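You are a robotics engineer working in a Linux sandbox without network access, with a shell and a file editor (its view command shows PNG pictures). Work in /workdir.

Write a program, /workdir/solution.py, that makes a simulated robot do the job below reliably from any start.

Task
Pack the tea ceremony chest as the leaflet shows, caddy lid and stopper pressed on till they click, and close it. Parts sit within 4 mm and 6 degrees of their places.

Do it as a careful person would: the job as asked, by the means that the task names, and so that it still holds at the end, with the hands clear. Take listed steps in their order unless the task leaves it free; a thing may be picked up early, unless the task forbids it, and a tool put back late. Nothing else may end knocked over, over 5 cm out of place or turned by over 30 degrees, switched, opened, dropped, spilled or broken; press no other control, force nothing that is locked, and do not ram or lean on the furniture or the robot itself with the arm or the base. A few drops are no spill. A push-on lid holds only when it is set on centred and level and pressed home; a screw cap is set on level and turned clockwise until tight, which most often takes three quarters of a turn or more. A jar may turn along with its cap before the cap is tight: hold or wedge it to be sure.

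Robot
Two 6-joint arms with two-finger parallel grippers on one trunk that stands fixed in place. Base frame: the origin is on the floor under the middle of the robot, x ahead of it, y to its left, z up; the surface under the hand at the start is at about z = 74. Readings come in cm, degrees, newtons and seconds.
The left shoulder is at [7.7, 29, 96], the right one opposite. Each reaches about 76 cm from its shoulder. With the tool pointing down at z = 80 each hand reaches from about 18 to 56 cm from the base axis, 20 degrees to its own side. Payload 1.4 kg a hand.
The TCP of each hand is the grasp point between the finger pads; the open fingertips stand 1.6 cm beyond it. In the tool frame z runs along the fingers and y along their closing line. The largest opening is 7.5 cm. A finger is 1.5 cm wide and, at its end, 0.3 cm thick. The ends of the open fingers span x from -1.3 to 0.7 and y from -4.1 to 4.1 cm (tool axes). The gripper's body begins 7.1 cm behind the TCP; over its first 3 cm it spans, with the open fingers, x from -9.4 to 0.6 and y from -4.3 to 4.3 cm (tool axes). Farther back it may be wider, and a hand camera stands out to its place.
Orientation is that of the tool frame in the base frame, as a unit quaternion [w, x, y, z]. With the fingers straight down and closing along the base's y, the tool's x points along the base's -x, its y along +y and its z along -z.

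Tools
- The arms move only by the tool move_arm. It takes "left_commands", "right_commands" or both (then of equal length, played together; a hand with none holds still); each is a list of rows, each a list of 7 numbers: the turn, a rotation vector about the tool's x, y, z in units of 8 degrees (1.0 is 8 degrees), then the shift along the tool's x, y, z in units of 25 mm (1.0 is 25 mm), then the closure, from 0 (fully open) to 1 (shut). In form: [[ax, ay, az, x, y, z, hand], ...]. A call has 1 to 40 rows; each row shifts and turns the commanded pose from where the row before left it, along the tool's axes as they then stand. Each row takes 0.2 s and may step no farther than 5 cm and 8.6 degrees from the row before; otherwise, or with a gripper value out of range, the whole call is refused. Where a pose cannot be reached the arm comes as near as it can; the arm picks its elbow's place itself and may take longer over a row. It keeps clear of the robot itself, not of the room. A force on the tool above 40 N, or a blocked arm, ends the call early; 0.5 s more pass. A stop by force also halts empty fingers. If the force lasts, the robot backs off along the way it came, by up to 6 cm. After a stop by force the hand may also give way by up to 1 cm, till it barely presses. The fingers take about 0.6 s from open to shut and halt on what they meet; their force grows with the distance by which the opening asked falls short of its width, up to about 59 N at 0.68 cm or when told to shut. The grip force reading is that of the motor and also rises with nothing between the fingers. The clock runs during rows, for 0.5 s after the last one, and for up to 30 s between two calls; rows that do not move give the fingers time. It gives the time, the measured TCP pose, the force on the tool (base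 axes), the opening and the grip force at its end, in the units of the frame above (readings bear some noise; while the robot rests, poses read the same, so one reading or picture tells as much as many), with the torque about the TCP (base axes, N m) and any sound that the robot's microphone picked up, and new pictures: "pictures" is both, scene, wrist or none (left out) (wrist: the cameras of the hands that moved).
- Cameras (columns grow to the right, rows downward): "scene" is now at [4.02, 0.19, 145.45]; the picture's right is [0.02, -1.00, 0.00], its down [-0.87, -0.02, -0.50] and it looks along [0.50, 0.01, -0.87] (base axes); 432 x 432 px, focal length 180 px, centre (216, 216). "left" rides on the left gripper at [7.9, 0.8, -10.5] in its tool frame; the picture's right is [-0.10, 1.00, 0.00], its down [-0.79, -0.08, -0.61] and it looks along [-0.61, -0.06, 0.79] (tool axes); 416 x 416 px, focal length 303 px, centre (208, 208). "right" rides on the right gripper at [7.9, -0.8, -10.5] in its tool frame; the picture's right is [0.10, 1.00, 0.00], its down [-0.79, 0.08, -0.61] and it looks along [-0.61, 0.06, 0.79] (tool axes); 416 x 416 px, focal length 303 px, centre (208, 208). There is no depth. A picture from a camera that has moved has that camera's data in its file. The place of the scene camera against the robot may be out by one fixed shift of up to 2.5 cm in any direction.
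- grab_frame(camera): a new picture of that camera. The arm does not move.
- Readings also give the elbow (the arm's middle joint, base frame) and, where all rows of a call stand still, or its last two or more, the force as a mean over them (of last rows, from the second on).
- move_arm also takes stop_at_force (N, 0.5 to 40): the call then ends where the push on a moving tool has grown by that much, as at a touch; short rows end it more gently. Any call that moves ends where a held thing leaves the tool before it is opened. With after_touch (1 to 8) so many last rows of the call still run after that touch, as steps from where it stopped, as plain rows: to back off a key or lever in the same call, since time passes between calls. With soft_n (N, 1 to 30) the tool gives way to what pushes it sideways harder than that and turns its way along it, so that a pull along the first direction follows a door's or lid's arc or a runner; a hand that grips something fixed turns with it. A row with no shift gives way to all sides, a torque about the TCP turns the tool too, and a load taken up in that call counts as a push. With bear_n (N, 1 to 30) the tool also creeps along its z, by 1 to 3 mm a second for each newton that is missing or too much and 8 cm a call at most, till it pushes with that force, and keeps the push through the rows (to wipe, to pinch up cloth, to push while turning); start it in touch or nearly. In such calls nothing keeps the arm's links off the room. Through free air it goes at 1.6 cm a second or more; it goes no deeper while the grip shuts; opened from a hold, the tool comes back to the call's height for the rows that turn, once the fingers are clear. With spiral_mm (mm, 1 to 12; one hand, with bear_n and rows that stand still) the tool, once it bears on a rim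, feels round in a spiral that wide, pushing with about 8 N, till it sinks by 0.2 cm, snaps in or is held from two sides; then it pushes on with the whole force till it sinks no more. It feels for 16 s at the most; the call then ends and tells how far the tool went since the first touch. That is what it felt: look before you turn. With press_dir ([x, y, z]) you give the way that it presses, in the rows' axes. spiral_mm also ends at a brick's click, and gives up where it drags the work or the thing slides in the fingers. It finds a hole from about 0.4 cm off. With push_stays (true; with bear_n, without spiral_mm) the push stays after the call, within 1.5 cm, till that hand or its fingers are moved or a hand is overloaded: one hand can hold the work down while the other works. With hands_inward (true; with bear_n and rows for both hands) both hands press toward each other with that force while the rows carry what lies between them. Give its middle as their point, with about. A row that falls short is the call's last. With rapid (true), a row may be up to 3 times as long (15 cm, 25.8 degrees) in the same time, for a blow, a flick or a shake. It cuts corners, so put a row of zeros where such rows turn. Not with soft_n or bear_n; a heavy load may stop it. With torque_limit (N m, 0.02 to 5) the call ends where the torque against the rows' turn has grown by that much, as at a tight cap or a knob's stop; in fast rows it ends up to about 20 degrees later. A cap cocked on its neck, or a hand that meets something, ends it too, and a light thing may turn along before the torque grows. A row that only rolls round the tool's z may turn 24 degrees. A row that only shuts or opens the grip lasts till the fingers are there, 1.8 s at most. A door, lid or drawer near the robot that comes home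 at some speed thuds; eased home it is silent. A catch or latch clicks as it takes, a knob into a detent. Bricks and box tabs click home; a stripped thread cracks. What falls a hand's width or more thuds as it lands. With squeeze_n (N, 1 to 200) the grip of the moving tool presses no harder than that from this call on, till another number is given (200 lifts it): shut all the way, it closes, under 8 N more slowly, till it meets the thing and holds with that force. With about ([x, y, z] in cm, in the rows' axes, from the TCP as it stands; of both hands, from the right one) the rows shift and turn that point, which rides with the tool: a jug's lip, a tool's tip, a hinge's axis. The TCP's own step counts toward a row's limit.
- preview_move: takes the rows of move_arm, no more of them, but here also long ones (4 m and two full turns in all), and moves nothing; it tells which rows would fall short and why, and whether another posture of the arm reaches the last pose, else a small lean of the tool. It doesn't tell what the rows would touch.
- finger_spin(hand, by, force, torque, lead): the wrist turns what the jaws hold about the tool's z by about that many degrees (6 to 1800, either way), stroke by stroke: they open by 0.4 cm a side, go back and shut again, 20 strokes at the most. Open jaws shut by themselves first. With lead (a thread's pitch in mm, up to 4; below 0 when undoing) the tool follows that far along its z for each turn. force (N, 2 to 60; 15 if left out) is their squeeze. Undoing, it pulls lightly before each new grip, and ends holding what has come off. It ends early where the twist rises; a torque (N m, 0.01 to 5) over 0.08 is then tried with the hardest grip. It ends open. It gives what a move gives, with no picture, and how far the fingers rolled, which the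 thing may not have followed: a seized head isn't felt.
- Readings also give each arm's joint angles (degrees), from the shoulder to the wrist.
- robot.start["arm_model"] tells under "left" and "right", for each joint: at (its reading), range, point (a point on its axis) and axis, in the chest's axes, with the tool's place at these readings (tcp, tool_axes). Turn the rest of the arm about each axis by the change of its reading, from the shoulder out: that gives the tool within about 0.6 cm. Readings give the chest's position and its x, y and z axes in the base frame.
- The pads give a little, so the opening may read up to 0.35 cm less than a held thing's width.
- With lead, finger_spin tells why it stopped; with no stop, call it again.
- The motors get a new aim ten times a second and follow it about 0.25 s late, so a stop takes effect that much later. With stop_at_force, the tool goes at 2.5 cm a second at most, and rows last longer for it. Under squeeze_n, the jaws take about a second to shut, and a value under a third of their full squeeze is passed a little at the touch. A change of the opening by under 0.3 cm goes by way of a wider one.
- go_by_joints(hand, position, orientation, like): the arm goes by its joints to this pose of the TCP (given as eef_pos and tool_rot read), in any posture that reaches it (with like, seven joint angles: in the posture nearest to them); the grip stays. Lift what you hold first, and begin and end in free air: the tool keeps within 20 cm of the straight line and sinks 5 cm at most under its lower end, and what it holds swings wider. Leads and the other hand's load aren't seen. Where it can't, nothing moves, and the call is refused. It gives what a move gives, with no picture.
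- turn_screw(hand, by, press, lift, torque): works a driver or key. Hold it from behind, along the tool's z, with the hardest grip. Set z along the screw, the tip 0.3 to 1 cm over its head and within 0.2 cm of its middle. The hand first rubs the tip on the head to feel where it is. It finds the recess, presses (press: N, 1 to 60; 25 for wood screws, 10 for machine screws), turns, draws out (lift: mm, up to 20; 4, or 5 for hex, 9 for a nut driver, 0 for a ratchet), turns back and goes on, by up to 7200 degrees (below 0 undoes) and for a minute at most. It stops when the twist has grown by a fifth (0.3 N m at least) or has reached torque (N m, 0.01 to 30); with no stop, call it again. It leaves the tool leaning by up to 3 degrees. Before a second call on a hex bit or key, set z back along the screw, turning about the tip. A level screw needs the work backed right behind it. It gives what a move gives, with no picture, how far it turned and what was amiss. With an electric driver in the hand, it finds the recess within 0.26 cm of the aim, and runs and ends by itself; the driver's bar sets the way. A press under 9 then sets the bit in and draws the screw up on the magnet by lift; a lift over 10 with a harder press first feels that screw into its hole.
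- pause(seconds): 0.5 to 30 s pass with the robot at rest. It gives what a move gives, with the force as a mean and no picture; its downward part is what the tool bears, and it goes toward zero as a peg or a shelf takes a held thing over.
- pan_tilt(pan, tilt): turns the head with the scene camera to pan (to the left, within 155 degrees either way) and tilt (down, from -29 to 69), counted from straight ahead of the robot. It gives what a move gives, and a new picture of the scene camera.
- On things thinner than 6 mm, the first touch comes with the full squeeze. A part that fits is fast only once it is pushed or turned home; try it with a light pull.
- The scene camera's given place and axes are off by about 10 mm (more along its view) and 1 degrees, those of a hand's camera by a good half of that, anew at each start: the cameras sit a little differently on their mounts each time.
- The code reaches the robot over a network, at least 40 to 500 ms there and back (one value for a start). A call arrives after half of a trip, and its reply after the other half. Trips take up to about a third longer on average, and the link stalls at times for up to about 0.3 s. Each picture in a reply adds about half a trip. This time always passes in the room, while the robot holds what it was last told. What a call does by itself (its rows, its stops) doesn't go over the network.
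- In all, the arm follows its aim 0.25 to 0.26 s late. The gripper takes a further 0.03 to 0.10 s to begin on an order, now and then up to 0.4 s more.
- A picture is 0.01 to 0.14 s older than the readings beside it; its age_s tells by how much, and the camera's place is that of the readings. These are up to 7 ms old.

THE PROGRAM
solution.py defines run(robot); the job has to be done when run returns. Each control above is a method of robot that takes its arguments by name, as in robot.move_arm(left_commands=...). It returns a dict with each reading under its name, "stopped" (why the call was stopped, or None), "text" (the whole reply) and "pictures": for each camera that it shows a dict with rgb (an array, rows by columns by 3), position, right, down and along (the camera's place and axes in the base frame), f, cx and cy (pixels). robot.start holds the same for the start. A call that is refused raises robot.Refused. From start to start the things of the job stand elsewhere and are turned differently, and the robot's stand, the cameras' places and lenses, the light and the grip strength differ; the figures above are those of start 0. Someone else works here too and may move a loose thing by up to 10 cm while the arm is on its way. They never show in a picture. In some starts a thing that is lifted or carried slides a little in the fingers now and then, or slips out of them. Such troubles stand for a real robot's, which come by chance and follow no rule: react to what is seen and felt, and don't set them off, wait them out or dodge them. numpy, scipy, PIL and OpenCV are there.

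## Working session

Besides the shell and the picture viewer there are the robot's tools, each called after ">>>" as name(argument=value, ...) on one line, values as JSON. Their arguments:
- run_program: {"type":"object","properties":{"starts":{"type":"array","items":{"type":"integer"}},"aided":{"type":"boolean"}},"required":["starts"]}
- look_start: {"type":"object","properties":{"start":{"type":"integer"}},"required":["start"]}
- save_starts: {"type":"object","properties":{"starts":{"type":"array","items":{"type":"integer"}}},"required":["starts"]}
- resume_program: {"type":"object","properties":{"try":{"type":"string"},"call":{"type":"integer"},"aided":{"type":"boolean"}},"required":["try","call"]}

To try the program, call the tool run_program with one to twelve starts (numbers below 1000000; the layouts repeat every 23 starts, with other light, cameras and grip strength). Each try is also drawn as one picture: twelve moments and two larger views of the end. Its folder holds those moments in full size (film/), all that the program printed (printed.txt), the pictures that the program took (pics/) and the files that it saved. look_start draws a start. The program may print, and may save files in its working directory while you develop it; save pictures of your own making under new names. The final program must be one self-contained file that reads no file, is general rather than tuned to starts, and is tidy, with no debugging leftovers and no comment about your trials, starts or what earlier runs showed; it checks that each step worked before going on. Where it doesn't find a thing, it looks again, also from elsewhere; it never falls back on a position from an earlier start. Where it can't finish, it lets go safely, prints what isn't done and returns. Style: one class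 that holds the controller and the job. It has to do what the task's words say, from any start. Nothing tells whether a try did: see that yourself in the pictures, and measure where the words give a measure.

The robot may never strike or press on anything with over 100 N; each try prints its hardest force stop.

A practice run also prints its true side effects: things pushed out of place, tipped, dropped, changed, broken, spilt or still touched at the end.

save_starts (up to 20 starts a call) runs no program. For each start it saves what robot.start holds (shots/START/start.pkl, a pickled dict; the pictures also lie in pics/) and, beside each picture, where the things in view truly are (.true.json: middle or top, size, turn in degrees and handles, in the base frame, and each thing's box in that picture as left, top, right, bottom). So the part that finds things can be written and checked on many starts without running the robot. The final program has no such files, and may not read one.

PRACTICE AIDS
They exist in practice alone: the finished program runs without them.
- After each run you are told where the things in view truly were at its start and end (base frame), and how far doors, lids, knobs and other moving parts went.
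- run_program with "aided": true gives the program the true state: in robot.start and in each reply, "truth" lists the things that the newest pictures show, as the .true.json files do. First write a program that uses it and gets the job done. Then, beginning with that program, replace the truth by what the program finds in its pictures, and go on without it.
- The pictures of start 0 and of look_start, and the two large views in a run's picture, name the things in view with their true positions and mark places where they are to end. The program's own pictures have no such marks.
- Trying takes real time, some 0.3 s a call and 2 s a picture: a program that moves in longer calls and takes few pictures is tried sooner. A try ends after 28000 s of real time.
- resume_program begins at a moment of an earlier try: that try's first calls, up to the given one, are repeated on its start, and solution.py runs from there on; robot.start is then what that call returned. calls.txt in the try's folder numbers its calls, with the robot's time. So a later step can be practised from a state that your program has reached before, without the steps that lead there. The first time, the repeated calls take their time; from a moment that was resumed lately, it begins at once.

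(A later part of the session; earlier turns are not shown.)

```bash
cd /workdir/src; cat g_motion.py h_plan.py b_parts.py
```

```text
    # ---------------------------------------------------------------------------- motion

    def anchor(self, hand):
        """Give an arm in free air a known command again, by an absolute move to where it is."""
        arm, q = self.arms[hand], self.state.q[hand]
        T = forward(hand, q)[0]
        turn = twist_of(T)[3:]
        quaternion = np.r_[np.cos(norm(turn) / 2), unit(turn) * np.sin(norm(turn) / 2)]
        with suppress(self.robot.Refused):
            self.note(self.robot.go_by_joints(hand=hand, position=T[:3, 3].tolist(), orientation=quaternion.tolist(),
                                              like=np.insert(q / DEG, 2, 0).tolist()))
            arm.command, arm.lost = q, False

    def send(self, commands, **options):
        """Play a list of joint commands for each of the given hands."""
        rows = {hand: rows_between(hand, [self.arms[hand].command, *path], self.arms[hand].opening)
                for hand, path in commands.items()}
        length, starts = max(map(len, rows.values())), {hand: self.at(hand)[:3, 3] for hand in SIDE}
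        for own in rows.values():
            own += [[0.0] * 6 + own[-1][6:]] * (length - len(own))
        for first in range(0, length, 40):
            reply = self.note(self.robot.move_arm(**{hand + "_commands": own[first:first + 40]
                                                     for hand, own in rows.items()}, **options))
            short = bool(reply["stopped"]) or any("out of reach" in key for key in reply)
            if short:
                break
        for hand, path in commands.items():
            arm = self.arms[hand]
            arm.command = self.state.q[hand] if short else path[-1]
            arm.lost |= short
        for hand, arm in self.arms.items():
            name = self.held(hand)
            if name and self.state.opening[hand] < max(arm.width - 0.6, 0.3 * arm.width):
                back = (starts[hand] - self.at(hand)[:3, 3]) * (1, 1, 0)
                T = shifted(self.at(name), back * 5 / max(norm(back), 10))
                self.put(name, shifted(T, -UP * depth_under(name, T, self.parts(name))), "board")
                self.lose(name, "slipped out of the fingers")
        if short:
            raise RuntimeError("an arm was stopped on its way")
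        return reply

    def leads(self, hand, q):
        """How far each joint's command must be ahead of it to move it down, and to move it up."""
        load = strains(hand, q, 0)[2]
        return np.outer([-1, 1], BAND + 0.07 * DEG * abs(load)) + 0.025 * DEG * load + self.arms[hand].leads.T

    def follow(self, paths, free=True, rest=0, **options):
        """Move through lists of motor angles, commanding each joint ahead by its friction."""
        commands, ways, before = {}, {}, self.state.q
        for hand, path in paths.items():
            commands[hand], way = [], np.zeros(6)
            for q, step in zip(path, np.diff([before[hand], *path], axis=0)):
                way = np.where(abs(step) > 0.02 * DEG, np.sign(step), way * (step * way > 0))
                down, up = self.leads(hand, q)
                commands[hand].append(q + (up + down) / 2 + way * (up - down) / 2)
            commands[hand] += commands[hand][-1:] * rest
            ways[hand] = way
        reply = self.send(commands, **options)
        for hand in paths:
            self.learn_friction(hand, ways[hand], self.state.q[hand] - before[hand],
                                free and not self.state.bearing[hand])
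        return reply

    def learn_friction(self, hand, way, gone, free):
        """After a move in free air, note how far behind its command each joint came to rest."""
        arm, q = self.arms[hand], self.state.q[hand]
        keep = np.exp(-0.02 - abs(gone).max() / (60 * DEG))
        arm.leads, arm.doubt = keep * arm.leads, keep ** 2 * arm.doubt + (1 - keep ** 2) * BAND_DOUBT
        for j, misses in enumerate((arm.command - q - self.leads(hand, q)).T):
            slid = abs(gone[j]) > 0.15 * DEG and abs(gone).max() < 4 * DEG
            edge = int((gone[j] if slid else way[j] or misses.sum()) > 0)
            if free and (slid or way[j] or misses.prod() > 0):
                gain = arm.doubt[j, edge] / (arm.doubt[j, edge, edge] + LANDING[j] ** 2)
                arm.leads[j] += gain * misses[edge]
                arm.doubt[j] -= np.outer(gain, arm.doubt[j, edge])

    def levers(self, hand, point):
        """How each joint shifts a point of the tool and turns the tool, in base axes."""
        tool, _, twists = forward(hand, self.state.q[hand])
        return adjoint(pose(-apply(tool, point))) @ twists

    def settle(self, hand, goal, point, tolerances, tries, slant=UP):
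        """Creep up on a pose till a point of the tool is near its place: across a slant, along it, and in angle."""
        wanted = forward(hand, self.reach(hand, goal))[0]
        scale = np.diag(1 / np.repeat(tolerances, (2, 1, 2, 1)))
        scale[:2, 2] = -slant[:2] / tolerances[0]
        for _ in range(tries):
            q = self.state.q[hand]
            tool = forward(hand, q)[0]
            if self.state.bearing[hand]:
                wanted = shifted(wanted, UP * max(apply(tool - wanted, point)[2] + 0.07, 0))
            error = scale @ np.r_[apply(wanted, point) - apply(tool, point), twist_of(wanted @ inverse(tool))[3:]]
            doubt = np.sqrt(self.arms[hand].doubt.diagonal(0, 1, 2).T + LANDING ** 2)
            step = cheapest_step(scale @ self.levers(hand, point), error, 0.6 * doubt)
            if norm(error) < 1.5 or not step.any():
                break
            self.follow({hand: [q + 0.7 * step, q + step]}, rest=1)

    def reach(self, hand, T):
        q = self.motor_joints(hand, T)
        if joint_room(q) < 0.5 * DEG:
            raise RuntimeError("the %s hand cannot reach %s" % (hand, T[:3, 3].round()))
        return q

    def line(self, hand, *goals, speed=0.35, free=True):
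        """Move the tool along straight lines through some poses."""
        path = [self.state.q[hand]]
        for start, goal in zip((self.at(hand), *goals), goals):
            step = twist_of(inverse(start) @ goal)
            path += [self.reach(hand, start @ nudge(step * share)) for share in np.linspace(0, 1, 7)[1:]]
        self.make_way(hand, path[2::2], ARM_GAP - 0.8)
        self.follow({hand: paced(hand, path, speed)}, free, rest=1)

    def safe_height(self):
        """The height above which nothing stands, wherever the parts are."""
        return self.at(self.box)[2, 3] + RIMS[self.box] if self.box in self.nodes else TABLE + 10

    def route(self, hand, goal):
        """The lowest arched joint path to a goal that keeps the hand and its load well above the parts."""
        name, start, base = self.held(hand), self.state.q[hand], self.at(hand + " base")
        balls, parts, best = hand_balls(self.state.opening[hand]), self.parts(*self.contents(hand)), (-1.0, None)
        if name:
            balls = np.vstack([balls, np.pad(apply(self.nodes[name].local, PARTS[name].points), ((0, 0), (0, 1)))])
        for height in TABLE + np.arange(6, 37, 2):
            path = rounded(hand, [start, raised(hand, start, height), raised(hand, goal, height), goal])
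            tools = np.array([base @ forward(hand, q + self.arms[hand].errors[0])[0] for q in path])
            points, away = apply(tools, balls[:, :3]), norm(tools[:, None, :2, 3] - tools[[0, -1], :2, 3])
            room = np.min([clearance(points, parts) - balls[:, 3], body_gaps(tools, balls) + 3,
                           2 + (points[..., 2] - self.safe_height()) / 4], -1)
            spare = (room - np.minimum(2.5, (room[:, None, [0, -1]] + 0.25 * away - 0.3).min(-1))).min()
            best = max(best, (spare, path), key=lambda pair: pair[0])
            if spare >= 0:
                break
        if best[1] is None:
            raise RuntimeError("the %s hand has no free way" % hand)
        return best[1]

    def arm_gap(self, hand, path, others=()):
        """How near an arm comes, along a joint path, to the other one: as it stands, and at some other angles."""
        own, other = (np.vstack([arm_balls(arm, q, OPEN_HAND) for q in angles])
                      for arm, angles in ((hand, path), (OTHER[hand], [self.state.q[OTHER[hand]], *others])))
        return (cdist(own[:, :3], other[:, :3]) - own[:, 3:] - other[:, 3]).min()

    def make_way(self, hand, path, gap):
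        """Park the other arm if it is idle and near a joint path of this one."""
        for outward in (15, 55):
            if not self.held(OTHER[hand]) and self.arm_gap(hand, path) < gap:
                self.park(OTHER[hand], outward)

    def travel(self, hand, T):
        """Take a hand over the parts to a pose."""
        if self.arms[hand].lost:
            self.anchor(hand)
        path = self.route(hand, self.reach(hand, T))
        self.make_way(hand, path, ARM_GAP)
        self.follow({hand: paced(hand, path, 0.6 if self.held(hand) else 0.9)}, rest=1)
        self.anchor(hand)

    def park(self, hand, outward=15):
        """Swing an idle arm out to its own side, by the way that leaves it most room."""
        if self.arms[hand].lost:
            self.anchor(hand)
        q, goal = self.state.q[hand], joints_for(hand, parked(hand, outward))
        up, out = raised(hand, q, TABLE + 17) - q, np.eye(6)[0] * np.clip(goal[0] - q[0], -25 * DEG, 0)

        def room(path):
            tools = np.array([self.at(hand) @ inverse(forward(hand, q)[0]) @ forward(hand, step)[0] for step in path])
            return min(self.arm_gap(hand, path) - 1.5, gaps(tools, OPEN_HAND, self.parts()).min(), 2)

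        paths = [rounded(hand, [q, q + first, q + up + out, goal])
                 for first in (up, up + out / 3, up + out, out / 3, out)]
        self.follow({hand: paced(hand, max(paths, key=lambda path: room(path[2:]) + room(path[6:])))})

    def set_opening(self, hand, opening):
        self.arms[hand].opening = min(opening, WIDE)
        self.send({hand: [self.arms[hand].command]}, squeeze_n=SQUEEZE)

    def relax(self, hand):
        """Take the strain off an arm that bears on something."""
        self.send({hand: [self.state.q[hand]]})

    # -------------------------------------------------------------------------- planning

    def prices(self, hand, tools, opening, rise, parts, margin=ROOMY):
        """How awkward each of a stack of tool poses is: infinite if it, or the way up from it, cannot be had."""
        to_base = inverse(self.at(hand + " base"))
        q = np.array([joints_for(hand, to_base @ shifted(tools, height * UP)) for height in (0, rise)])
        room = joint_room(q - self.arms[hand].errors[0]).min(0)
        able = (room > 4 * DEG) & (tools[..., 2, 2] < -0.3)
        result = np.full(room.shape, np.inf)
        if able.any():
            tools, q, balls = tools[able], q[0][able], hand_balls(min(opening, WIDE))
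            near = {name: T for name, T in parts.items() if distance(name, T, tools[:, :3, 3]).min() < 20}
            spare = gaps(tools, balls, near) - 0.05 * (-balls[:, 2]).clip(0)
            spare = np.array([spare[:, balls[:, 2] > 0.5].min(1), spare[:, balls[:, 2] < 0.5].min(1),
                              clearance(wrist_motors(hand, tools, q), near).min(1) - 4.8])
            blind = hidden((tools @ self.nodes[hand + " camera"].local)[:, :3, 3], apply(tools, TIP[None]).mean(0)[0],
                           near)
            result[able] = (np.where(spare.min(0) > margin, 2.5 * ((1 - spare).clip(0) ** 2).sum(0), np.inf) + blind
                            + 1.5 * (1 - room[able] / (25 * DEG)).clip(0) ** 2 + 2 * abs(tools[:, 2, 1])
                            + 0.15 * abs(q - self.state.q[hand]).max(-1) + 0.2 * abs(q[:, 5])
                            + sum(3 * np.exp(-(((tools - bad) / (0.5, 0.5, 0.5, 4)) ** 2).sum((1, 2)))
                                  for bad in self.mishaps))
        return result

    def options(self, name, T, ways, margin):
        """The price of holding a part at a pose: by hand, by grip, and by the part's symmetries."""
        parts = self.parts(name)
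        tools, rise = T @ symmetries(name) @ ways.tools[:, None], rise_for(name, T, parts)
        result = np.empty((2, *tools.shape[:2]))
        for k, hand in enumerate(SIDE):
            for width in set(ways.widths):
                chosen = ways.widths == width
                result[k, chosen] = self.prices(hand, tools[chosen], width + SLACK, rise, parts, margin)
        return result + ways.prices[:, None] / 2 + turn_prices(name)

    def options_here(self, name, ways, margin):
        """The prices of taking a part from where it lies."""
        sunk = np.clip(-clearance(apply(self.at(name), PARTS[name].points), self.parts(name)).min() + 0.07, 0, 0.4)
        return self.options(name, shifted(self.at(name), sunk * UP), ways, margin)

    def plan(self, name, goals, sliding=False, margin=ROOMY):
        """The first move on the cheapest way to bring a part to one of some poses, or None.

        Gives the hand, the tool's pose in the part's frame, the width there, and where to set the part down.
        """
        ways, targets, stops = grips(name, sliding), list(zip(goals, goals)), None
        here = self.options_here(name, ways, margin)
        onward = [np.where(ways.aslant, np.inf, self.options(name, goal, ways, margin).min(-1)) for goal in goals]
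        for _ in range(0 if sliding else 2):
            if (here.min(-1) + onward).min() < max(9, here.min() + np.min(onward) + 3):
                break
            stops = stops or [(stage,
                               *[self.options(name, T, ways, margin).min(-1) for T in stage[:2 - np.allclose(*stage)]])
                              for stage in stages(name, self.at(name), self.parts(name), self.reserved)]
            least = np.min(onward, 0)
            onward += [stop[1] + (stop[-1] + least).min() + 2 for stop in stops]
            targets += [stop[0] for stop in stops]
        total = here.min(-1) + onward
        target, side, way = np.unravel_index(total.argmin(), total.shape)
        if np.isfinite(total.min()):
            return Record(hand=list(SIDE)[side], tool=symmetries(name)[here[side, way].argmin()] @ ways.tools[way],
                          width=ways.widths[way], number=target, target=targets[target][0], rest=targets[target][1],
                          last=target < len(goals), sliding=sliding)
        return self.plan(name, goals, sliding, TIGHT) if margin > TIGHT else None

    def watch(self, hand, points, name, distances=(19, 23, 28, 34), eyes=(), others=()):
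        """Bring a hand's camera to where it best sees some points of a part, from another side than some eyes.

        The other arm may be about to pass through some joint angles; the first of them is the one to watch.
        """
        middle, parts = points.mean(0), self.parts(name)
        bearing, mount = to_polar(hand, middle)[0], self.nodes[hand + " camera"].local
        tools = np.array([aim(middle, bearing + heading * DEG, pitch * DEG)
                          @ pose(-apply(mount, far * np.array([aside, -0.28, 1])))
                          for heading in range(-100, 101, 20) for pitch in range(-30, 51, 10)
                          for far in distances for aside in (-0.3, 0, 0.3)])
        prices = 0.3 * self.prices(hand, tools, WIDE, 0, {})
        lowest = TABLE + 11 if others else self.safe_height() + 3.5
        able = np.isfinite(prices) & (tools[:, 0, 3] > 23) & (tools[:, 2, 3] > lowest)
        tools, places = tools[able], apply(tools[able], mount[:3, 3][None])
        sight, reach = unit(points - places), norm(points - places)
        other = self.body(OTHER[hand], *others[:1], fingers=True)
        offsets = other[:, :3] - places
        along = sight @ np.swapaxes(offsets, 1, 2)
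        depth = along.clip(0, reach[..., None])
        blocked = (norm(offsets)[:, None] ** 2 + depth * (depth - 2 * along) < other[:, 3].clip(0.6) ** 2).any(-1)
        x, y, z = np.moveaxis(apply(inverse(tools @ mount), points), -1, 0)
        blocked |= (abs(x) > np.where(y < -0.1 * z, 0.64, 0.25) * z) | (abs(y + 0.16 * z) > 0.48 * z)
        alike = np.max([unit(middle - places[:, 0]) @ unit(middle - eye) for eye in (middle, *eyes)], 0).clip(0.5)
        prices = (prices[able] + 3 * blocked.mean(1) + 0.04 * reach.mean(1) + 0.2 * reach.std(1) * bool(others)
                  + 1.5 * alike)
        best, least = None, np.inf
        for k in np.argsort(prices):
            if prices[k] > least - 0.1:
                break
            price = prices[k] + 3 * (hidden(points, places[k, 0], parts) & ~blocked[k]).mean()
            q = self.motor_joints(hand, tools[k])
            if (price < least and gaps(tools[k], OPEN_HAND, self.parts()).min() > 2.5
                    and self.arm_gap(hand, [q], others) > ARM_GAP + 0.5
                    and (not self.held(OTHER[hand]) or self.arm_gap(hand, self.route(hand, q)[2:]) > ARM_GAP - 0.5)):
                best, least = tools[k], price
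        if best is not None:
            self.arms[hand].opening = WIDE
            self.travel(hand, best)
        return best is not None

PARTS = {
    "board": part("green", block(17, 0, 1, stretch=20, looks=[(0, 0.99), (17, 1), (0, 1.01)]),
                  ring(1.0, 1.38, 1, 1.78, at=(-11.6, -17.05)), ring(0.62, 1.0, 1, 1.48, at=(-4.5, -32.6)),
                  strict=0.95),
    "chest": part("wood", solid([(0, 0), (7.5, 0), (7.5, 8.6), (7.0, 8.6), (7.0, 0.62), (0, 0.62)], stretch=3.6),
                  ring(2.34, 2.74, 0.7, 1.22, at=(0, 5.2)), ring(2.09, 2.49, 0.7, 1.22, at=(3.3, -6.6)),
                  ring(1.99, 2.39, 0.7, 1.22, at=(-3.3, -7.0)), ring(1.39, 1.79, 0.7, 1.22, at=(-4.0, -1.8))),
    "tier": part("wood", solid([(0, 0), (6.85, 0), (6.85, 0.6), (7.5, 0.6), (7.5, 3.2), (6.9, 3.2), (6.9, 0.62),
                                (0, 0.62)], stretch=3.6), block(0.3, 0.7, 2.48, stretch=5.7),
                 *(ring(1.05, 1.35, 0.7, 1.12, at=(x, 0), stretch=7.6, gap=6) for x in (-3.6, 3.6))),
    "lid": part("wood", solid([(0, 0), (6.8, 0), (6.8, 0.6), (7.5, 0.6), (7.5, 1.2), (0, 1.2)], stretch=3.6),
                block(0.74, 1.2, 2.6, stretch=3.7)),
    "bowl": part("celadon", solid([(0, 0), (2.25, 0), (2.25, 0.7), (3.55, 1.35), (4.47, 2.6), (4.72, 4.0), (4.8, 5.4),
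                                   (4.74, 5.54), (4.6, 5.6), (4.46, 5.54), (4.4, 5.4), (4.3, 4.0), (4.0, 2.8),
                                   (3.3, 1.8), (2.9, 1.6), (0, 1.6)])),
    "pad": part("purple", block(2.1, 0, 0.88)),
    "jar": part("blue", solid([(0, 0), (1.9, 0), (1.88, 2.7), (1.54, 3.5), (1.0, 4.0), (1.0, 5.0), (0.67, 5.0),
                               (0.67, 0.3), (0, 0.3)])),
    "caddy": part("red tea", solid([(0, 0), (1.64, 0), (2.08, 0.7), (2.28, 2.0), (2.3, 2.71), (1.95, 2.72),
                                    (1.63, 3.05), (1.63, 3.1), (0, 3.1)]), patches=ends("red", "tea", 3.1)),
    "cap": part("red", solid([(0, 0.6), (2.0, 0.6), (2.0, 0), (2.33, 0), (2.34, 0.8), (2.04, 1.58), (0.9, 1.88),
                              (0, 2.0)]), patches=ends("red", "red", 2.0)),
    "fan": part("orange", block(0.9, 0, 1.6, stretch=7.6), patches=[
        patch("wood straw" if x and y > 0 else "orange", (0.9 * x, y, 0.8 + 0.8 * z), (0, 1.6, 0), (x, 0, z))
        for y in (-5.5, 5.5) for x, z in ((1, 0), (-1, 0), (0, 1), (0, -1))]),
    "holder": part("pink", solid([(0, 0), (1.31, 0), (1.3, 3.96), (0.99, 3.96), (0.99, 0.6), (0.8, 0.4), (0, 0.4)])),
    "case": part("brown", solid([(0, 0), (0.66, 0), (0.86, 0.22), (0.86, 1.44), (0.66, 1.66), (0, 1.66)], stretch=7.57),
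                 block(0.66, 1.5, 1.69, stretch=0.87, looks=[(0, 1.68), (0.66, 1.69), (0, 1.7)])),
    "tube": part("black grey", solid([(0, 0), (1.99, 0), (1.99, 5.0), (1.69, 5.0), (1.69, 0.6), (1.5, 0.4), (0, 0.4)]),
                 patches=ends("grey", "black", 5.0)),
    "whisk": part("straw", solid([(0, 0), (1.0, 0), (1.35, 0.35), (1.5, 0.95), (1.35, 1.9), (0.9, 3.5), (0.89, 6.8),
                                  (0, 6.8)]), strict=0.15),
    "stopper": part("straw", solid([(0, 0), (0.55, 0), (0.55, 0.68), (0.88, 0.68), (0.89, 2.2), (0, 2.2)])),
    "linen": part("white", block(0.86, 0, 6.0), strict=0.12),
}

# The wooden boxes, each with the height of its upper rim.
RIMS = {"chest": 8.6, "tier": 3.2, "lid": 1.2}

# Parts that are the same either way up.
REVERSIBLE = ("pad", "linen")

# Marks on top that tell which way round a part lies: their y, and their shade in millimetre cells
# as seen from the robot.  They are the fan's rivet and the writing on the case.
MARKS = {
    "fan": (7.5, ["########", "###++###", "##.  .##", "#+    +#", "#+    +#", "##.  .##", "###++###", "########"]),
    "case": (0.0, ["   .++..++.  .+ .+    ", "  .+######+..+#++#++. ", "    +####.  +####++++ ",
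                   "    .####+   +###. .+ ", "  .+######+..###++.++ ", "  .+######+.+##+..+++ ",
                   "   .++###+. +#+   .++ ", "   .++++++. .++   .++ ", "   ..++. ..  .+  .++. "]),
}
```

```bash
cd /workdir/src; cat f_seeing.py f_belief.py e_class.py
```

```text
    # ---------------------------------------------------------------------------- seeing

    def views_of(self, reply):
        return [self.aligned(make_view(hand, reply["pictures"][hand], self.state))
                for hand in SIDE if hand in (reply.get("pictures") or {})]

    def aligned(self, view):
        """A view with its pose, colours and mask of the robot as they are now believed to have been."""
        self.advance(view.state)
        view.pose, view.gains = self.at(view.camera), self.gains.get(view.hand, view.gains)
        mask_robot(view, {hand: (self.at(hand), self.body(hand)) for hand in SIDE})
        return view

    def calibrate(self, view):
        """Find how a hand's camera sits from the outline of the fingers."""
        whole = Record(**{**vars(self.aligned(view)), "clear": view.frame})
        slope, tool = self.relation(view.hand, view.camera), self.at(view.hand)
        guesses = [np.r_[depth * (inverse(tool) @ view.pose)[:3, 2], 0, 0, 0] for depth in (-1.4, -0.7, 0, 0.7, 1.4)]
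        fits = [fit(view.hand, finger_edges(view.state.opening[view.hand]), tool @ nudge(guess),
                    slope @ self.covariance @ slope.T + FIT_FLOOR, [whole], {}) for guess in guesses]
        guess, found = max(zip(guesses, fits), key=lambda pair: pair[1].match)
        self.update(slope, found.information, found.pull + found.information @ guess, 0.98)

    def measure(self, name, view):
        """Fit a part to a view within the present doubt.  Gives the fit, and how each unknown bears on it."""
        T, slope, view.pose = self.at(name), self.relation(name, view.camera), self.at(view.camera)
        arm, k = self.arms[view.hand], list(PARTS).index(name)
        sight = slope[:3, arm.depth_slot.start + k] = PARTS[name].middle - apply(inverse(T), view.pose[:3, 3])
        return fit(name, PARTS[name].edges, T @ pose(arm.depth_errors[k] * sight),
                   slope @ self.covariance @ slope.T + FIT_FLOOR, [view], self.parts(name)), slope

    def track(self, name, view):
        """Refine a part's pose in a view, if that shows it well.  Gives how much of it matched."""
        found, slope = self.measure(name, view)
        if not found or found.count < 14 or found.surprise > 6:
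            return 0.0
        if found.match > (0.7 if found.share < 0.25 and found.count < 60 else 0.2 if name == "board" else 0.46):
            self.update(slope, found.information, found.pull)
            view.pose = self.at(view.camera)
        return found.match * found.count

    def review(self, views, names):
        """Go through earlier views again and fit these parts in each.  Gives how much of them matched."""
        now, matched = self.state, 0.0
        for view in views:
            self.aligned(view)
            matched += sum(self.track(name, view) for name in names)
        self.advance(now)
        return matched

    def find_board(self, views):
        """Fit the board to some views in several orders, and keep the outcome that matches best."""
        self.gains = {hand: white_balance([view for view in views if view.hand == hand]) for hand in SIDE}
        self.review(views, [])
        guesses = board_guesses(views)
        if not guesses or colour_shares("board", guesses[0], views, {})[0] < 0.2:
            return False
        now = self.state
        for view in views[:4]:
            self.calibrate(view)
        self.advance(now)
        self.put("board", guesses[0])
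        self.loosen("board", (1.5, 1.5, 0), (0, 0, 2.5 * DEG))
        start, outcomes = (self.arms, self.nodes, self.covariance), []
        for first in range(0, len(views), 7):
            self.arms, self.nodes, self.covariance = deepcopy(start)
            outcomes.append((self.review(views[first:] + views[:first], ["board"]), self.arms, self.nodes))
        _, self.arms, self.nodes = max(outcomes, key=lambda outcome: outcome[0])
        self.covariance = 0.1 * start[2]
        return True

    def candidates(self, name, views, near=None, within=16):
        """Fits of a part in some views, anywhere on the table or near a point; the best one first."""
        if not views:
            return []
        if name in RIMS:
            fits = box_fits(name, views, self.parts(name, *self.contents(name)), self.parts().get(name))
        else:
            wanted = (abs(MAP_POINTS - self.at("board")[:2, 3] - (5, 0)) < (28, 62)).all(-1)
            fits = small_fits(name, views, self.parts(name),
                              wanted & (near is None or norm(MAP_POINTS - near[:2]) < within))
        fits = sorted((found for found in fits if found.score > 0.2), key=lambda found: -found.score)
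        return [found for k, found in enumerate(fits)
                if all(misfit(name, found.pose, better.pose)[0] > 1 for better in fits[:k])]

    def accept(self, name, fits, least):
        """Take up the best of some fits, if it is good enough.  A fit doesn't tell the fan's top from its underside."""
        good = [found for found in fits if found.score > least]
        if good:
            T = max(good, key=lambda found: found.score).pose
            if name == "fan" and name in self.nodes and T[:3, 2] @ self.at(name)[:3, 2] < -0.5:
                T = turned_over(name, T, (0, np.pi, 0))
            self.missing.discard(name)
            self.unread |= {name} & set(MARKS)
            self.last_found = name
            self.rest(name, T)
        return bool(good)

    def rest(self, name, T):
        """Take a part to lie loose at about this pose, and quite upright if it is nearly so on level ground."""
        shape, board = PARTS[name], self.at("board")
        if name in REVERSIBLE and T[2, 2] < 0:
            T = turned_over(name, T, (np.pi, 0, 0))
        if name in RIMS and T[0, 0] < -0.2:
            T = T @ yawed(np.pi)
        if name in MARKS:
            T = laid_flat(name, T, self.parts(name))
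        floor = ground(board, apply(T, 0.7 * shape.points[shape.points[:, 2] < 0.1]))
        if tilt_of(T) < (7 if shape.round else 2) * DEG and np.ptp(floor) == 0 and abs(T[2, 3] - floor[0]) < 0.35:
            self.put(name, yawed(yaw_of(T), (*apply(T, shape.middle)[:2], floor[0])), "board")
            self.loosen(name, (0.25, 0.25, 0.04), (0.3 * DEG, 0.3 * DEG, DEG))
        else:
            self.put(name, T, "board")
            self.shake(name, 0.25)

    def shake(self, name, by):
        """Allow that a part has moved and turned by about so much: between the pads that hold it, or on its support."""
        shape, carrier, T = PARTS[name], self.nodes[name].parent, self.at(name)
        if carrier in SIDE:
            self.loosen(name, by * np.array([0.6, 0.07, 0.6]), by * np.array([0.07, 0.35, 0.07]),
                        self.at(carrier) @ pose(PAD))
        else:
            size = shape.high - shape.middle
            out = by if tilt_of(T) > 5 * DEG else min(by, 0.05 if name == self.box else 0.3)
            self.loosen(name, (by, by, out), 0.6 * np.array([out, out, by]) / np.sqrt(size @ size - size ** 2),
                        T @ pose(shape.middle))

    def look(self, *hands):
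        """Fresh views from some hands; the board shows where their cameras truly are."""
        views = [view for hand in hands for view in self.views_of(self.robot.grab_frame(camera=hand))]
        for view in views:
            self.track("board", view)
        return views

    def confirm(self, name, views, least=0.4):
        """Follow a part in fresh views, also if it has moved a little.  False: not there; None: out of sight."""
        T, slot = self.at(name), self.nodes[name].slot
        kept, best = self.covariance[slot, slot].copy(), None
        for by in (0, 0.4, 1.2):
            self.shake(name, by)
            fits = [self.measure(name, view)[0] for view in views]
            self.covariance[slot, slot] = kept
            counts = np.array([found.count if found else 0 for found in fits])
            hits = counts * [found.match if found else 0 for found in fits]
            match = hits.sum() / (counts.sum() + 6) - 0.1 * np.sqrt(by)
            if best is None or match > best[0]:
                best = match, by, np.argsort(-hits)
            if match > 0.64 or counts.sum() < 25:
                break
        match, by, order = best
        if match < least:
            return None if counts.sum() < 25 else False
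        self.shake(name, by)
        for k in order:
            self.track(name, views[k])
        if self.nodes[name].parent == "board" and tilt_of(T) > 30 * DEG:
            self.bed(name)
        if name in MARKS and self.nodes[name].parent not in SIDE:
            self.check_mark(name, views)
        return True

    def bed(self, name):
        """Take in that a lying part, which is seen close over the table or the board, touches it."""
        for _ in range(2):
            T, points = self.at(name), PARTS[name].points
            room = clearance(apply(T, points), {"board": self.at("board")})
            lever = np.r_[T[2, :3], np.cross(points[room.argmin()], T[2, :3])]
            if room.min() < 0.7:
                self.update(self.relation(name, "board"), 200 * np.outer(lever, lever), -200 * lever * room.min())

    def check_mark(self, name, views):
        """Take a bar to lie another way round if its mark clearly shows that."""
        known, old = self.parts(name), self.at(name)
        new = right_way_round(name, old, views, known)
        if mark_strength(name, new, views, known) > max(PLAIN_MARK, mark_strength(name, old, views, known) + 0.12):
            self.rest(name, new)

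    def find_top(self, name):
        """Look closely at each face of a bar that may be its top.  If none of them is, the top is underneath."""
        rolls = [turned_over(name, np.eye(4), (0, roll * DEG, 0))
                 for roll in range(0, 360, 180 if name == "fan" else 90)]
        views, signs = [], [0]
        for face in self.at(name) @ rolls:
            if face[2, 2] > -0.5 and max(signs) < PLAIN_MARK + 0.15:
                point = apply(face, np.array([0, MARKS[name][0], PARTS[name].high[2]]))
                views += self.inspect(name, point, 1,
                                      [point + way for way in directions(30) if way @ face[:3, 2] < 0.1])
                if self.confirm(name, views[-1:]) is False:
                    self.lose(name, "is not where it was")
                self.review(views, [name])
                self.check_mark(name, views)
                signs = [top_sign(name, T, views, self.parts(name)) for T in self.at(name) @ rolls]
        if np.argmax(signs):
            self.rest(name, self.at(name) @ rolls[np.argmax(signs)])
        self.unread.discard(name)

    def tour(self):
        """Lead both hands over the table, by another way than last time, and collect their views."""
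        views = []
        for step in range(len(LOOKOUTS)):
            goals = {hand: joints_for(hand, lookout(hand, step + 3 * (hand == "left"), 5 * (self.tours % 3)))
                     for hand in SIDE}
            reply = self.follow({hand: paced(hand, np.linspace(self.state.q[hand], goal, 12))
                                 for hand, goal in goals.items()}, pictures="wrist")
            views += self.views_of(reply)
            for arm in self.arms.values():
                arm.opening = WIDE
        self.tours += 1
        return views

    def survey(self):
        """Look the table over; learn the errors of the cameras and arms, and where the parts lie."""
        views = self.views_of(self.robot.start)
        for hand, arm in self.arms.items():
            self.anchor(hand)
            arm.opening = 3.0
        views += self.tour()
        while not self.find_board(views):
            if self.tours > 2:
                raise RuntimeError("the work board is not in sight")
            views += self.tour()
        self.make_map(views)
        for name in PARTS:
            if name not in self.nodes and not self.examine(name, views):
                self.search(name)
        self.last_found = None

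    def make_map(self, views):
        """Find the parts in some views.  Each large one serves to fit the cameras and arms afresh."""
        doubt = self.covariance.copy()
        for name in ("board", *RIMS):
            if name == "board" or self.accept(name, self.candidates(name, views), 0.4):
                self.covariance[:len(doubt)] = self.covariance[:, :len(doubt)] = 0
                self.covariance[:len(doubt), :len(doubt)] = doubt
                self.review(views, list(self.parts())[::-1])
        for name in PARTS:
            if name not in self.nodes:
                self.accept(name, self.candidates(name, views), SURE)

    def inspect(self, name, point, within, shunned=()):
        """Views of a part that lies within some distance of a point: from three sides, but not the shunned ones."""
        views, spread = [], min(within + max(PARTS[name].radius - 6, 0), 12)
        distances = min(15 + 2 * spread, 31) + np.array([0, 5, 10])
        for _ in range(3):
            for hand in sorted(SIDE, key=lambda hand: norm(point - shoulder(hand))):
                eyes = [*shunned, *(view.pose[:3, 3] for view in views)]
                if not self.held(hand) and self.watch(hand, point + directions(40) * (spread, spread, 0), name,
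                                                      distances, eyes):
                    views += [view for view in self.look(hand) if all(norm(view.pose[:3, 3] - eye) > 4 for eye in eyes)]
                    if len(shunned) + len(views) > len(eyes):
                        break
        self.review(views, list(self.parts(name)))
        return views

    def look_closer(self, name, guess, views, enough):
        """Fits of a part in close views of a guess.  Far from the board these may disagree; then each counts alone."""
        point = apply(guess.pose, PARTS[name].middle)
        close = self.inspect(name, point, 2)
        fits = self.candidates(name, close if len(close) > 1 else close + views, point, 7)
        if PARTS[name].round and len(close) > 1 and all(found.score < enough for found in fits):
            fits += [Record(pose=found.pose, score=0.8 * lone_credit(name, found.pose, close, self.parts(name)))
                     for found in (guess, *fits[:1])]
        return fits

    def examine(self, name, views, near=None, least=0.42):
        """Find a part in some views, with a close look at each place that leaves doubt."""
        fits, guesses = [], self.candidates(name, views, near)[:3]
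        for guess, rival in zip(guesses, [other.score for other in guesses[1:]] + [0]):
            enough = np.clip(rival + 0.2, least - 0.06 * (name in RIMS), SURE)
            fits += [guess] if guess.score > SURE else self.look_closer(name, guess, views, enough)
            if self.accept(name, fits, enough):
                return True
        return False

    def search(self, name):
        """Find a part that is not where it was: near that place first, then all over the table."""
        if name in self.nodes:
            near = apply(self.at(name), PARTS[name].middle)
            if self.examine(name, self.inspect(name, near, 9), near):
                return
        for hand in SIDE:
            if self.held(hand):
                self.set_aside(hand)
            self.travel(hand, lookout(hand, 2))
        views = self.tour()
        self.review(views, list(self.parts(name)))
        if not self.examine(name, views, least=0.33):
            raise RuntimeError("the %s is nowhere to be seen" % name)

    # ---------------------------------------------------------------------------- belief
    # One Kalman filter holds the errors of both arms and the poses of all cameras and parts.
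    # Each pose is kept relative to what carries it: a hand, another part, or the room (None).

    def new_slot(self, sigmas):
        first = len(self.covariance)
        self.covariance = np.pad(self.covariance, (0, len(sigmas)))
        self.covariance[first:, first:] = np.diag(sigmas ** 2)
        return slice(first, first + len(sigmas))

    def note(self, reply):
        self.advance(read_state(reply, self.state))
        sounds = reply.get("heard") or ""
        self.clicks += sounds.count("snap") - sounds.count("pop")
        return reply

    def advance(self, state):
        """Pass on to other readings; the farther an arm went, the less of its drift is known."""
        before, self.state = self.state, state
        for hand, arm in self.arms.items():
            keep = np.exp(-abs(self.state.q[hand] - before.q[hand]).max() / (30 * DEG))
            drift = np.arange(arm.slot.stop - 6, arm.slot.stop)
            arm.errors[-1] *= keep
            self.covariance[drift] *= keep
            self.covariance[:, drift] *= keep
            self.covariance[drift, drift] += (1 - keep ** 2) * DRIFT ** 2

    def locate(self, name):
        """A pose in the base frame, and its twist for each of the filter's unknowns."""
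        slope = np.zeros((6, len(self.covariance)))
        if name is None:
            return np.eye(4), slope
        if name in SIDE:
            causes = np.vstack([self.state.strains[name], np.ones(6)])
            T, _, twists = forward(name, self.state.q[name] + (causes * self.arms[name].errors).sum(0))
            base, slope = self.locate(name + " base")
            slope[:, self.arms[name].slot] = adjoint(base) @ np.hstack([twists * cause for cause in causes])
            return base @ T, slope
        node = self.nodes[name]
        T, slope = self.locate(node.parent)
        slope[:, node.slot] = adjoint(T @ node.local)
        return T @ node.local, slope

    def at(self, name):
        return self.locate(name)[0]

    def motor_joints(self, hand, T):
        """The motor angles that truly bring the tool to a pose."""
        q, errors = joints_for(hand, inverse(self.at(hand + " base")) @ T), self.arms[hand].errors
        return q - (strains(hand, q, self.state.play[hand]) * errors[:-1]).sum(0) - errors[-1]

    def body(self, hand, q=None, fingers=False):
        """Balls that cover an arm at its present motor angles, or at others."""
        balls = arm_balls(hand, (self.state.q[hand] if q is None else q) + self.arms[hand].errors[0],
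                          hand_balls(self.state.opening[hand]) if fingers else HAND_BALLS)
        return np.c_[apply(self.at(hand + " base"), balls[:, :3]), balls[:, 3]]

    def relation(self, name, reference):
        """How each unknown moves a thing, in its own axes, against another."""
        T, slope = self.locate(name)
        return adjoint(inverse(T)) @ (slope - self.locate(reference)[1])

    def put(self, name, T, parent=None):
        """Take a thing to be exactly at a pose, carried by parent."""
        slot = self.nodes[name].slot if name in self.nodes else self.new_slot(np.zeros(6))
        self.nodes[name] = Record(parent=parent, local=inverse(self.at(parent)) @ T, slot=slot)
        self.covariance[slot] = self.covariance[:, slot] = 0

    def attach(self, name, parent):
        """Hand a thing over to another carrier, keeping all that is known of its pose."""
        node, change = self.nodes[name], np.eye(len(self.covariance))
        change[node.slot] = self.relation(name, parent)
        self.covariance = change @ self.covariance @ change.T
        node.parent, node.local = parent, inverse(self.at(parent)) @ self.at(name)

    def loosen(self, name, shift, turn, frame=None):
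        """Allow that a thing has moved by about so much, in the axes of a frame or in its own."""
        slot = self.nodes[name].slot
        self.covariance[slot, slot] += scatter(shift, turn, None if frame is None else inverse(self.at(name)) @ frame)

    def update(self, slope, information, pull, trust=0.9):
        """Take in a fit.  It may be a mismatch, so it never removes all of the doubt."""
        across = self.covariance @ slope.T
        gain = across @ inverse(np.eye(6) + information @ (slope @ across + FIT_FLOOR))
        step = gain @ pull
        self.covariance -= trust * gain @ information @ across.T
        self.covariance = (self.covariance + self.covariance.T) / 2
        for arm in self.arms.values():
            arm.errors += step[arm.slot].reshape(-1, 6)
            arm.depth_errors += step[arm.depth_slot]
        for node in self.nodes.values():
            node.local = node.local @ nudge(step[node.slot])

    def lose(self, name, why):
        """Break off a step, and have a part looked for anew."""
        self.missing.add(name)
        raise RuntimeError("the %s %s" % (name, why))

    def parts(self, *without):
        return {name: self.at(name) for name in PARTS if name in self.nodes and name not in without}

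    def contents(self, carrier):
        direct = [name for name in PARTS if name in self.nodes and self.nodes[name].parent == carrier]
        return direct + [inner for name in direct for inner in self.contents(name)]

    def held(self, hand):
        return next(iter(self.contents(hand)), None)

# How little is known at first about each kind of strain, joint by joint, and how much is left over.
STRAIN_DOUBT = np.array([[0.6, 0.7, 0.7, 2.0, 1.7, 2.4], [0.1, 0, 0, 0.15, 0.12, 0.12],
                         [0, 0.05, 0.08, 0.5, 0.5, 0.5], [0, 0, 0, 0.15, 0.15, 0.15]]) * DEG
STRAIN_USUAL = np.outer([0, -0.13, -0.02, -0.13, 0], np.ones(6)) * DEG
DRIFT = 0.12 * DEG

# By what share a camera may steadily misjudge the distance of each part from its size.
DEPTH_DOUBT = np.array([0.015 * (name not in ("board", *RIMS)) for name in PARTS])


class Packer:
    """Drives both arms, keeps track of the parts and does the job."""

    def __init__(self, robot):
        self.robot, self.troubles = robot, (RuntimeError, ValueError, LookupError, robot.Refused)
        self.state = read_state(robot.start, None)
        self.covariance = np.zeros((0, 0))
        self.arms = {hand: Record(command=self.state.q[hand], leads=np.zeros((6, 2)), opening=WIDE,
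                                  doubt=BAND_DOUBT, lost=True, sliding=False, errors=STRAIN_USUAL.copy(),
                                  slot=self.new_slot(np.r_[STRAIN_DOUBT.ravel(), np.full(6, DRIFT)]),
                                  depth_errors=0 * DEPTH_DOUBT, depth_slot=self.new_slot(DEPTH_DOUBT))
                     for hand in SIDE}
        self.nodes, self.gains, self.reserved, self.done = {}, {}, [], []
        self.box, self.clicks, self.tours, self.aims = "chest", 0, 0, {name: [np.zeros(3)] for name in PLACES}
        self.missing, self.unread, self.last_found = set(), set(), None
        self.chest_left_at, self.mishaps = np.zeros(2), []
        for hand in SIDE:
            self.put(hand + " base", pose(shoulder(hand), (0, -0.7 * DEG, 0)) @ pose(-shoulder(hand)))
            self.loosen(hand + " base", (1.2, 0.5, 0.4), (0.3 * DEG, 0.5 * DEG, 0), pose(shoulder(hand)))
            mount = inverse(forward(hand, self.state.q[hand])[0]) @ camera_pose(robot.start["pictures"][hand])
            self.put(hand + " camera", self.at(hand) @ mount, hand)
            self.loosen(hand + " camera", (0.35, 0.35, 0.7), 0.35 * DEG)
```

```bash
cd /workdir/src; grep -n '"whisk": \[\|"linen": \[' d_plans.py; cat ../tools/t_plan.py; cat ../tools/build.sh; cat ../tools/sub.py; ls /workdir; ls /workdir/runs 2>/dev/null | tail -15
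```

```text
24:    "whisk": [(0, 5.75, 1.8, 0), (0, 4.4, 1.8, 0), (0, 1.1, 3.0, 1.0)],
25:    "linen": [(0, 4.8, 1.72, 0), (0, 3.0, 1.72, 0)],
from lib import *
import lib,layouts,io,contextlib
class Fake:
    class Refused(Exception): pass
    def __init__(s): s.start=pickle.load(open('/workdir/shots/0/start.pkl','rb'))
def world(s):
    tr={SH[n]:t for n,t in layouts.truth(s).items() if n in SH};W={};b=tr['board']
    if 'holder' not in tr: tr['holder']=dict(centre=[64,25,76],tilt=0,yaw=0,foot_top_z=[74])
    if 'tube' not in tr: tr['tube']=dict(centre=[57.1,-27.5,77],tilt=0,yaw=0,foot_top_z=[75])
    for n in PARTS:
        t=tr[n];T=tpose(n,t)
        if t['tilt']:
            if not PARTS[n].round: c=[about_middle(n,A(t['centre']),yawed((t['yaw']+90)*DEG)@pose(turn=t['tilt']*DEG*A([np.sin(a),np.cos(a),0]))) for a in np.arange(0,360,3)*DEG]
            elif t['tilt']>60: c=[about_middle(n,A(t['centre']),yawed((t['yaw']%180-90)*DEG)@pose(turn=(0,t['tilt']*DEG,0)))]
            else: c=[about_middle(n,A(t['centre']),yawed(a)@pose(turn=(0,t['tilt']*DEG,0))) for a in np.arange(0,360,10)*DEG]
            T=max(c,key=lambda T:clearance(apply(T,PARTS[n].points),{'board':W['board']}).min())
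        W[n]=T
    return W
class Sim(Packer):
    rows=0;worst=(9,'')
    def survey(s):
        for h in SIDE: s.anchor(h);s.put(h+' base',pose((s.rng.normal()*.9,0,0))@s.at(h+' base'));s.arms[h].errors[0]=s.rng.normal(size=6)*STRAIN_DOUBT[0]
        for n,T in s.W.items(): s.put(n,T,None if n=='board' else 'board')
    def anchor(s,h): s.arms[h].lost=False
    def look(s,*h): s.rows+=3*len(h);return []
    def confirm(s,*a): return True
    def press_on(s,n): s.clicks+=1;return True
    def insert(s,h,b,spot,e): s.line(h,s.tool_for(s.held(h),b,spot))
    def search(s,n): s.missing.discard(n);n in MARKS or s.out.append('SEARCH')
    def rake(s,n):
        s.out.append('RAKE');s.quiet=1;Packer.rake(s,n);s.quiet=0;T=s.at(n);s.put(n,shifted(T,-5*unit((T[:3,3]-shoulder('right'))*[1,1,0])),'board');return False
    quiet=0
    def follow(s,paths,free=True,rest=0,**o):
        for h,p in paths.items():
            s.rows+=len(p)+5;n=s.held(h)
            T=A([s.at(h+' base')@forward(h,q+(strains(h,q,np.zeros(6))*s.arms[h].errors[:4]).sum(0))[0] for q in p]);g=gaps(T,hand_balls(s.state.opening[h]),s.parts(n)).min()
            if g<-.12 and not s.quiet:
                B=hand_balls(s.state.opening[h]);G=gaps(T,B,s.parts(n));i,j=np.unravel_index(G.argmin(),G.shape);x=apply(T[i],B[j,:3])
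                w=min([(distance(m,X,x[None]).min(),m) for m,X in s.parts(n).items()]+[(x[2]-TABLE,'table'),(body_gaps(T[i],B)[j]+B[j,3]-.6,'body')])[1]
                s.out.append('HIT%.1f(%s %d/%d %s %s)'%(g,w,i,len(T),B[j].round(1),n))
            if n and not s.quiet:
                g=clearance(apply(T@s.nodes[n].local,PARTS[n].points),s.parts(n,*s.contents(n))).min()
                if g<-.2: s.out.append('PHIT%.1f'%g)
            a=s.arm_gap(h,p[::2])
            if a<2: s.out.append('ARM%.1f'%a)
            s.state.q[h]=p[-1];s.state.strains[h]=strains(h,p[-1],np.zeros(6))
            if not n: s.state.opening[h]=s.arms[h].opening
    def send(s,c,**o): s.rows+=6;return {}
    def set_opening(s,h,o): s.rows+=10;s.arms[h].opening=o;s.state.opening[h]=o or s.w
    def pick(s,n,plan):
        s.w=plan.width;G=plan.tool;T=s.at(n)@G
        s.out.append('%s%s:%.1f/%.0f'%(plan.hand[0].upper(),n[:4],apply(G,PAD)[2],np.arctan2(-G[2,0],-G[2,2])/DEG)+('' if plan.last else '>'));return Packer.pick(s,n,plan)
    def watch(s,*a,**k):
        r=Packer.watch(s,*a,**k)
        if not r: s.out.append('NOWATCH')
        return r
def one(a):
    a,*flip=str(a).split(':');a=int(a);P=Sim(Fake());P.W=world(a%23)
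    for n in flip: T=P.W[n];P.W[n]=turned_over(n,T,(np.pi,0,0))
    P.rng=np.random.default_rng(a);P.out=[];t=time.time();lib.print=lambda *x:P.out.append('\n   !'+' '.join(map(str,x)))
    try: P.work()
    except Exception as e:
        import traceback;P.out.append('\n   FAIL '+(str(e) if isinstance(e,RuntimeError) else traceback.format_exc()[-700:]))
    o=[x for k,x in enumerate(P.out) if x not in P.out[max(0,k-3):k]]
    if 'brief' in os.environ: o=[x for k,x in enumerate(o) if ':' not in x or '>' in x or '!' in x or 'FAIL' in x or (k+1<len(o) and ':' not in o[k+1])]
    return '%d chest%s sim%.0fs cpu%.0fs '%(a,P.at('chest')[:2,3].round(),P.rows*.2,time.time()-t)+' '.join(o)
if __name__=='__main__':
    from multiprocessing import Pool
    for o in Pool(2).imap(one,sys.argv[1:] or range(23)): print(o,flush=True)
#!/bin/sh
# build.sh [final]
cd /workdir
if [ "$1" = final ]; then cat src/[a-y]_*.py > solution.py; else cat src/[a-y]_*.py $@ src/z_dev.py > solution.py; fi
python -m py_compile solution.py && wc -l solution.py
import os;os.chdir('/workdir/src')
def sub(f,a,b):
    s=open(f).read();assert s.count(a)>=1,(f,a);open(f,'w').write(s.replace(a,b))
def between(f,a,b,new):
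    s=open(f).read();i=s.index(a);j=s.index(b,i+1) if b else len(s);open(f,'w').write(s[:i]+new+s[j:])
__pycache__
old
pics
runs
shots
solution.py
src
start0
sv
tmp
tools
035_start163
036_start83
037_start83
038_start1000
038_start1001
038_start1002
038_start1003
038_start1004
038_start1005
038_start1006
038_start1007
038_start1008
038_start1009
038_start1010
038_start1011
```

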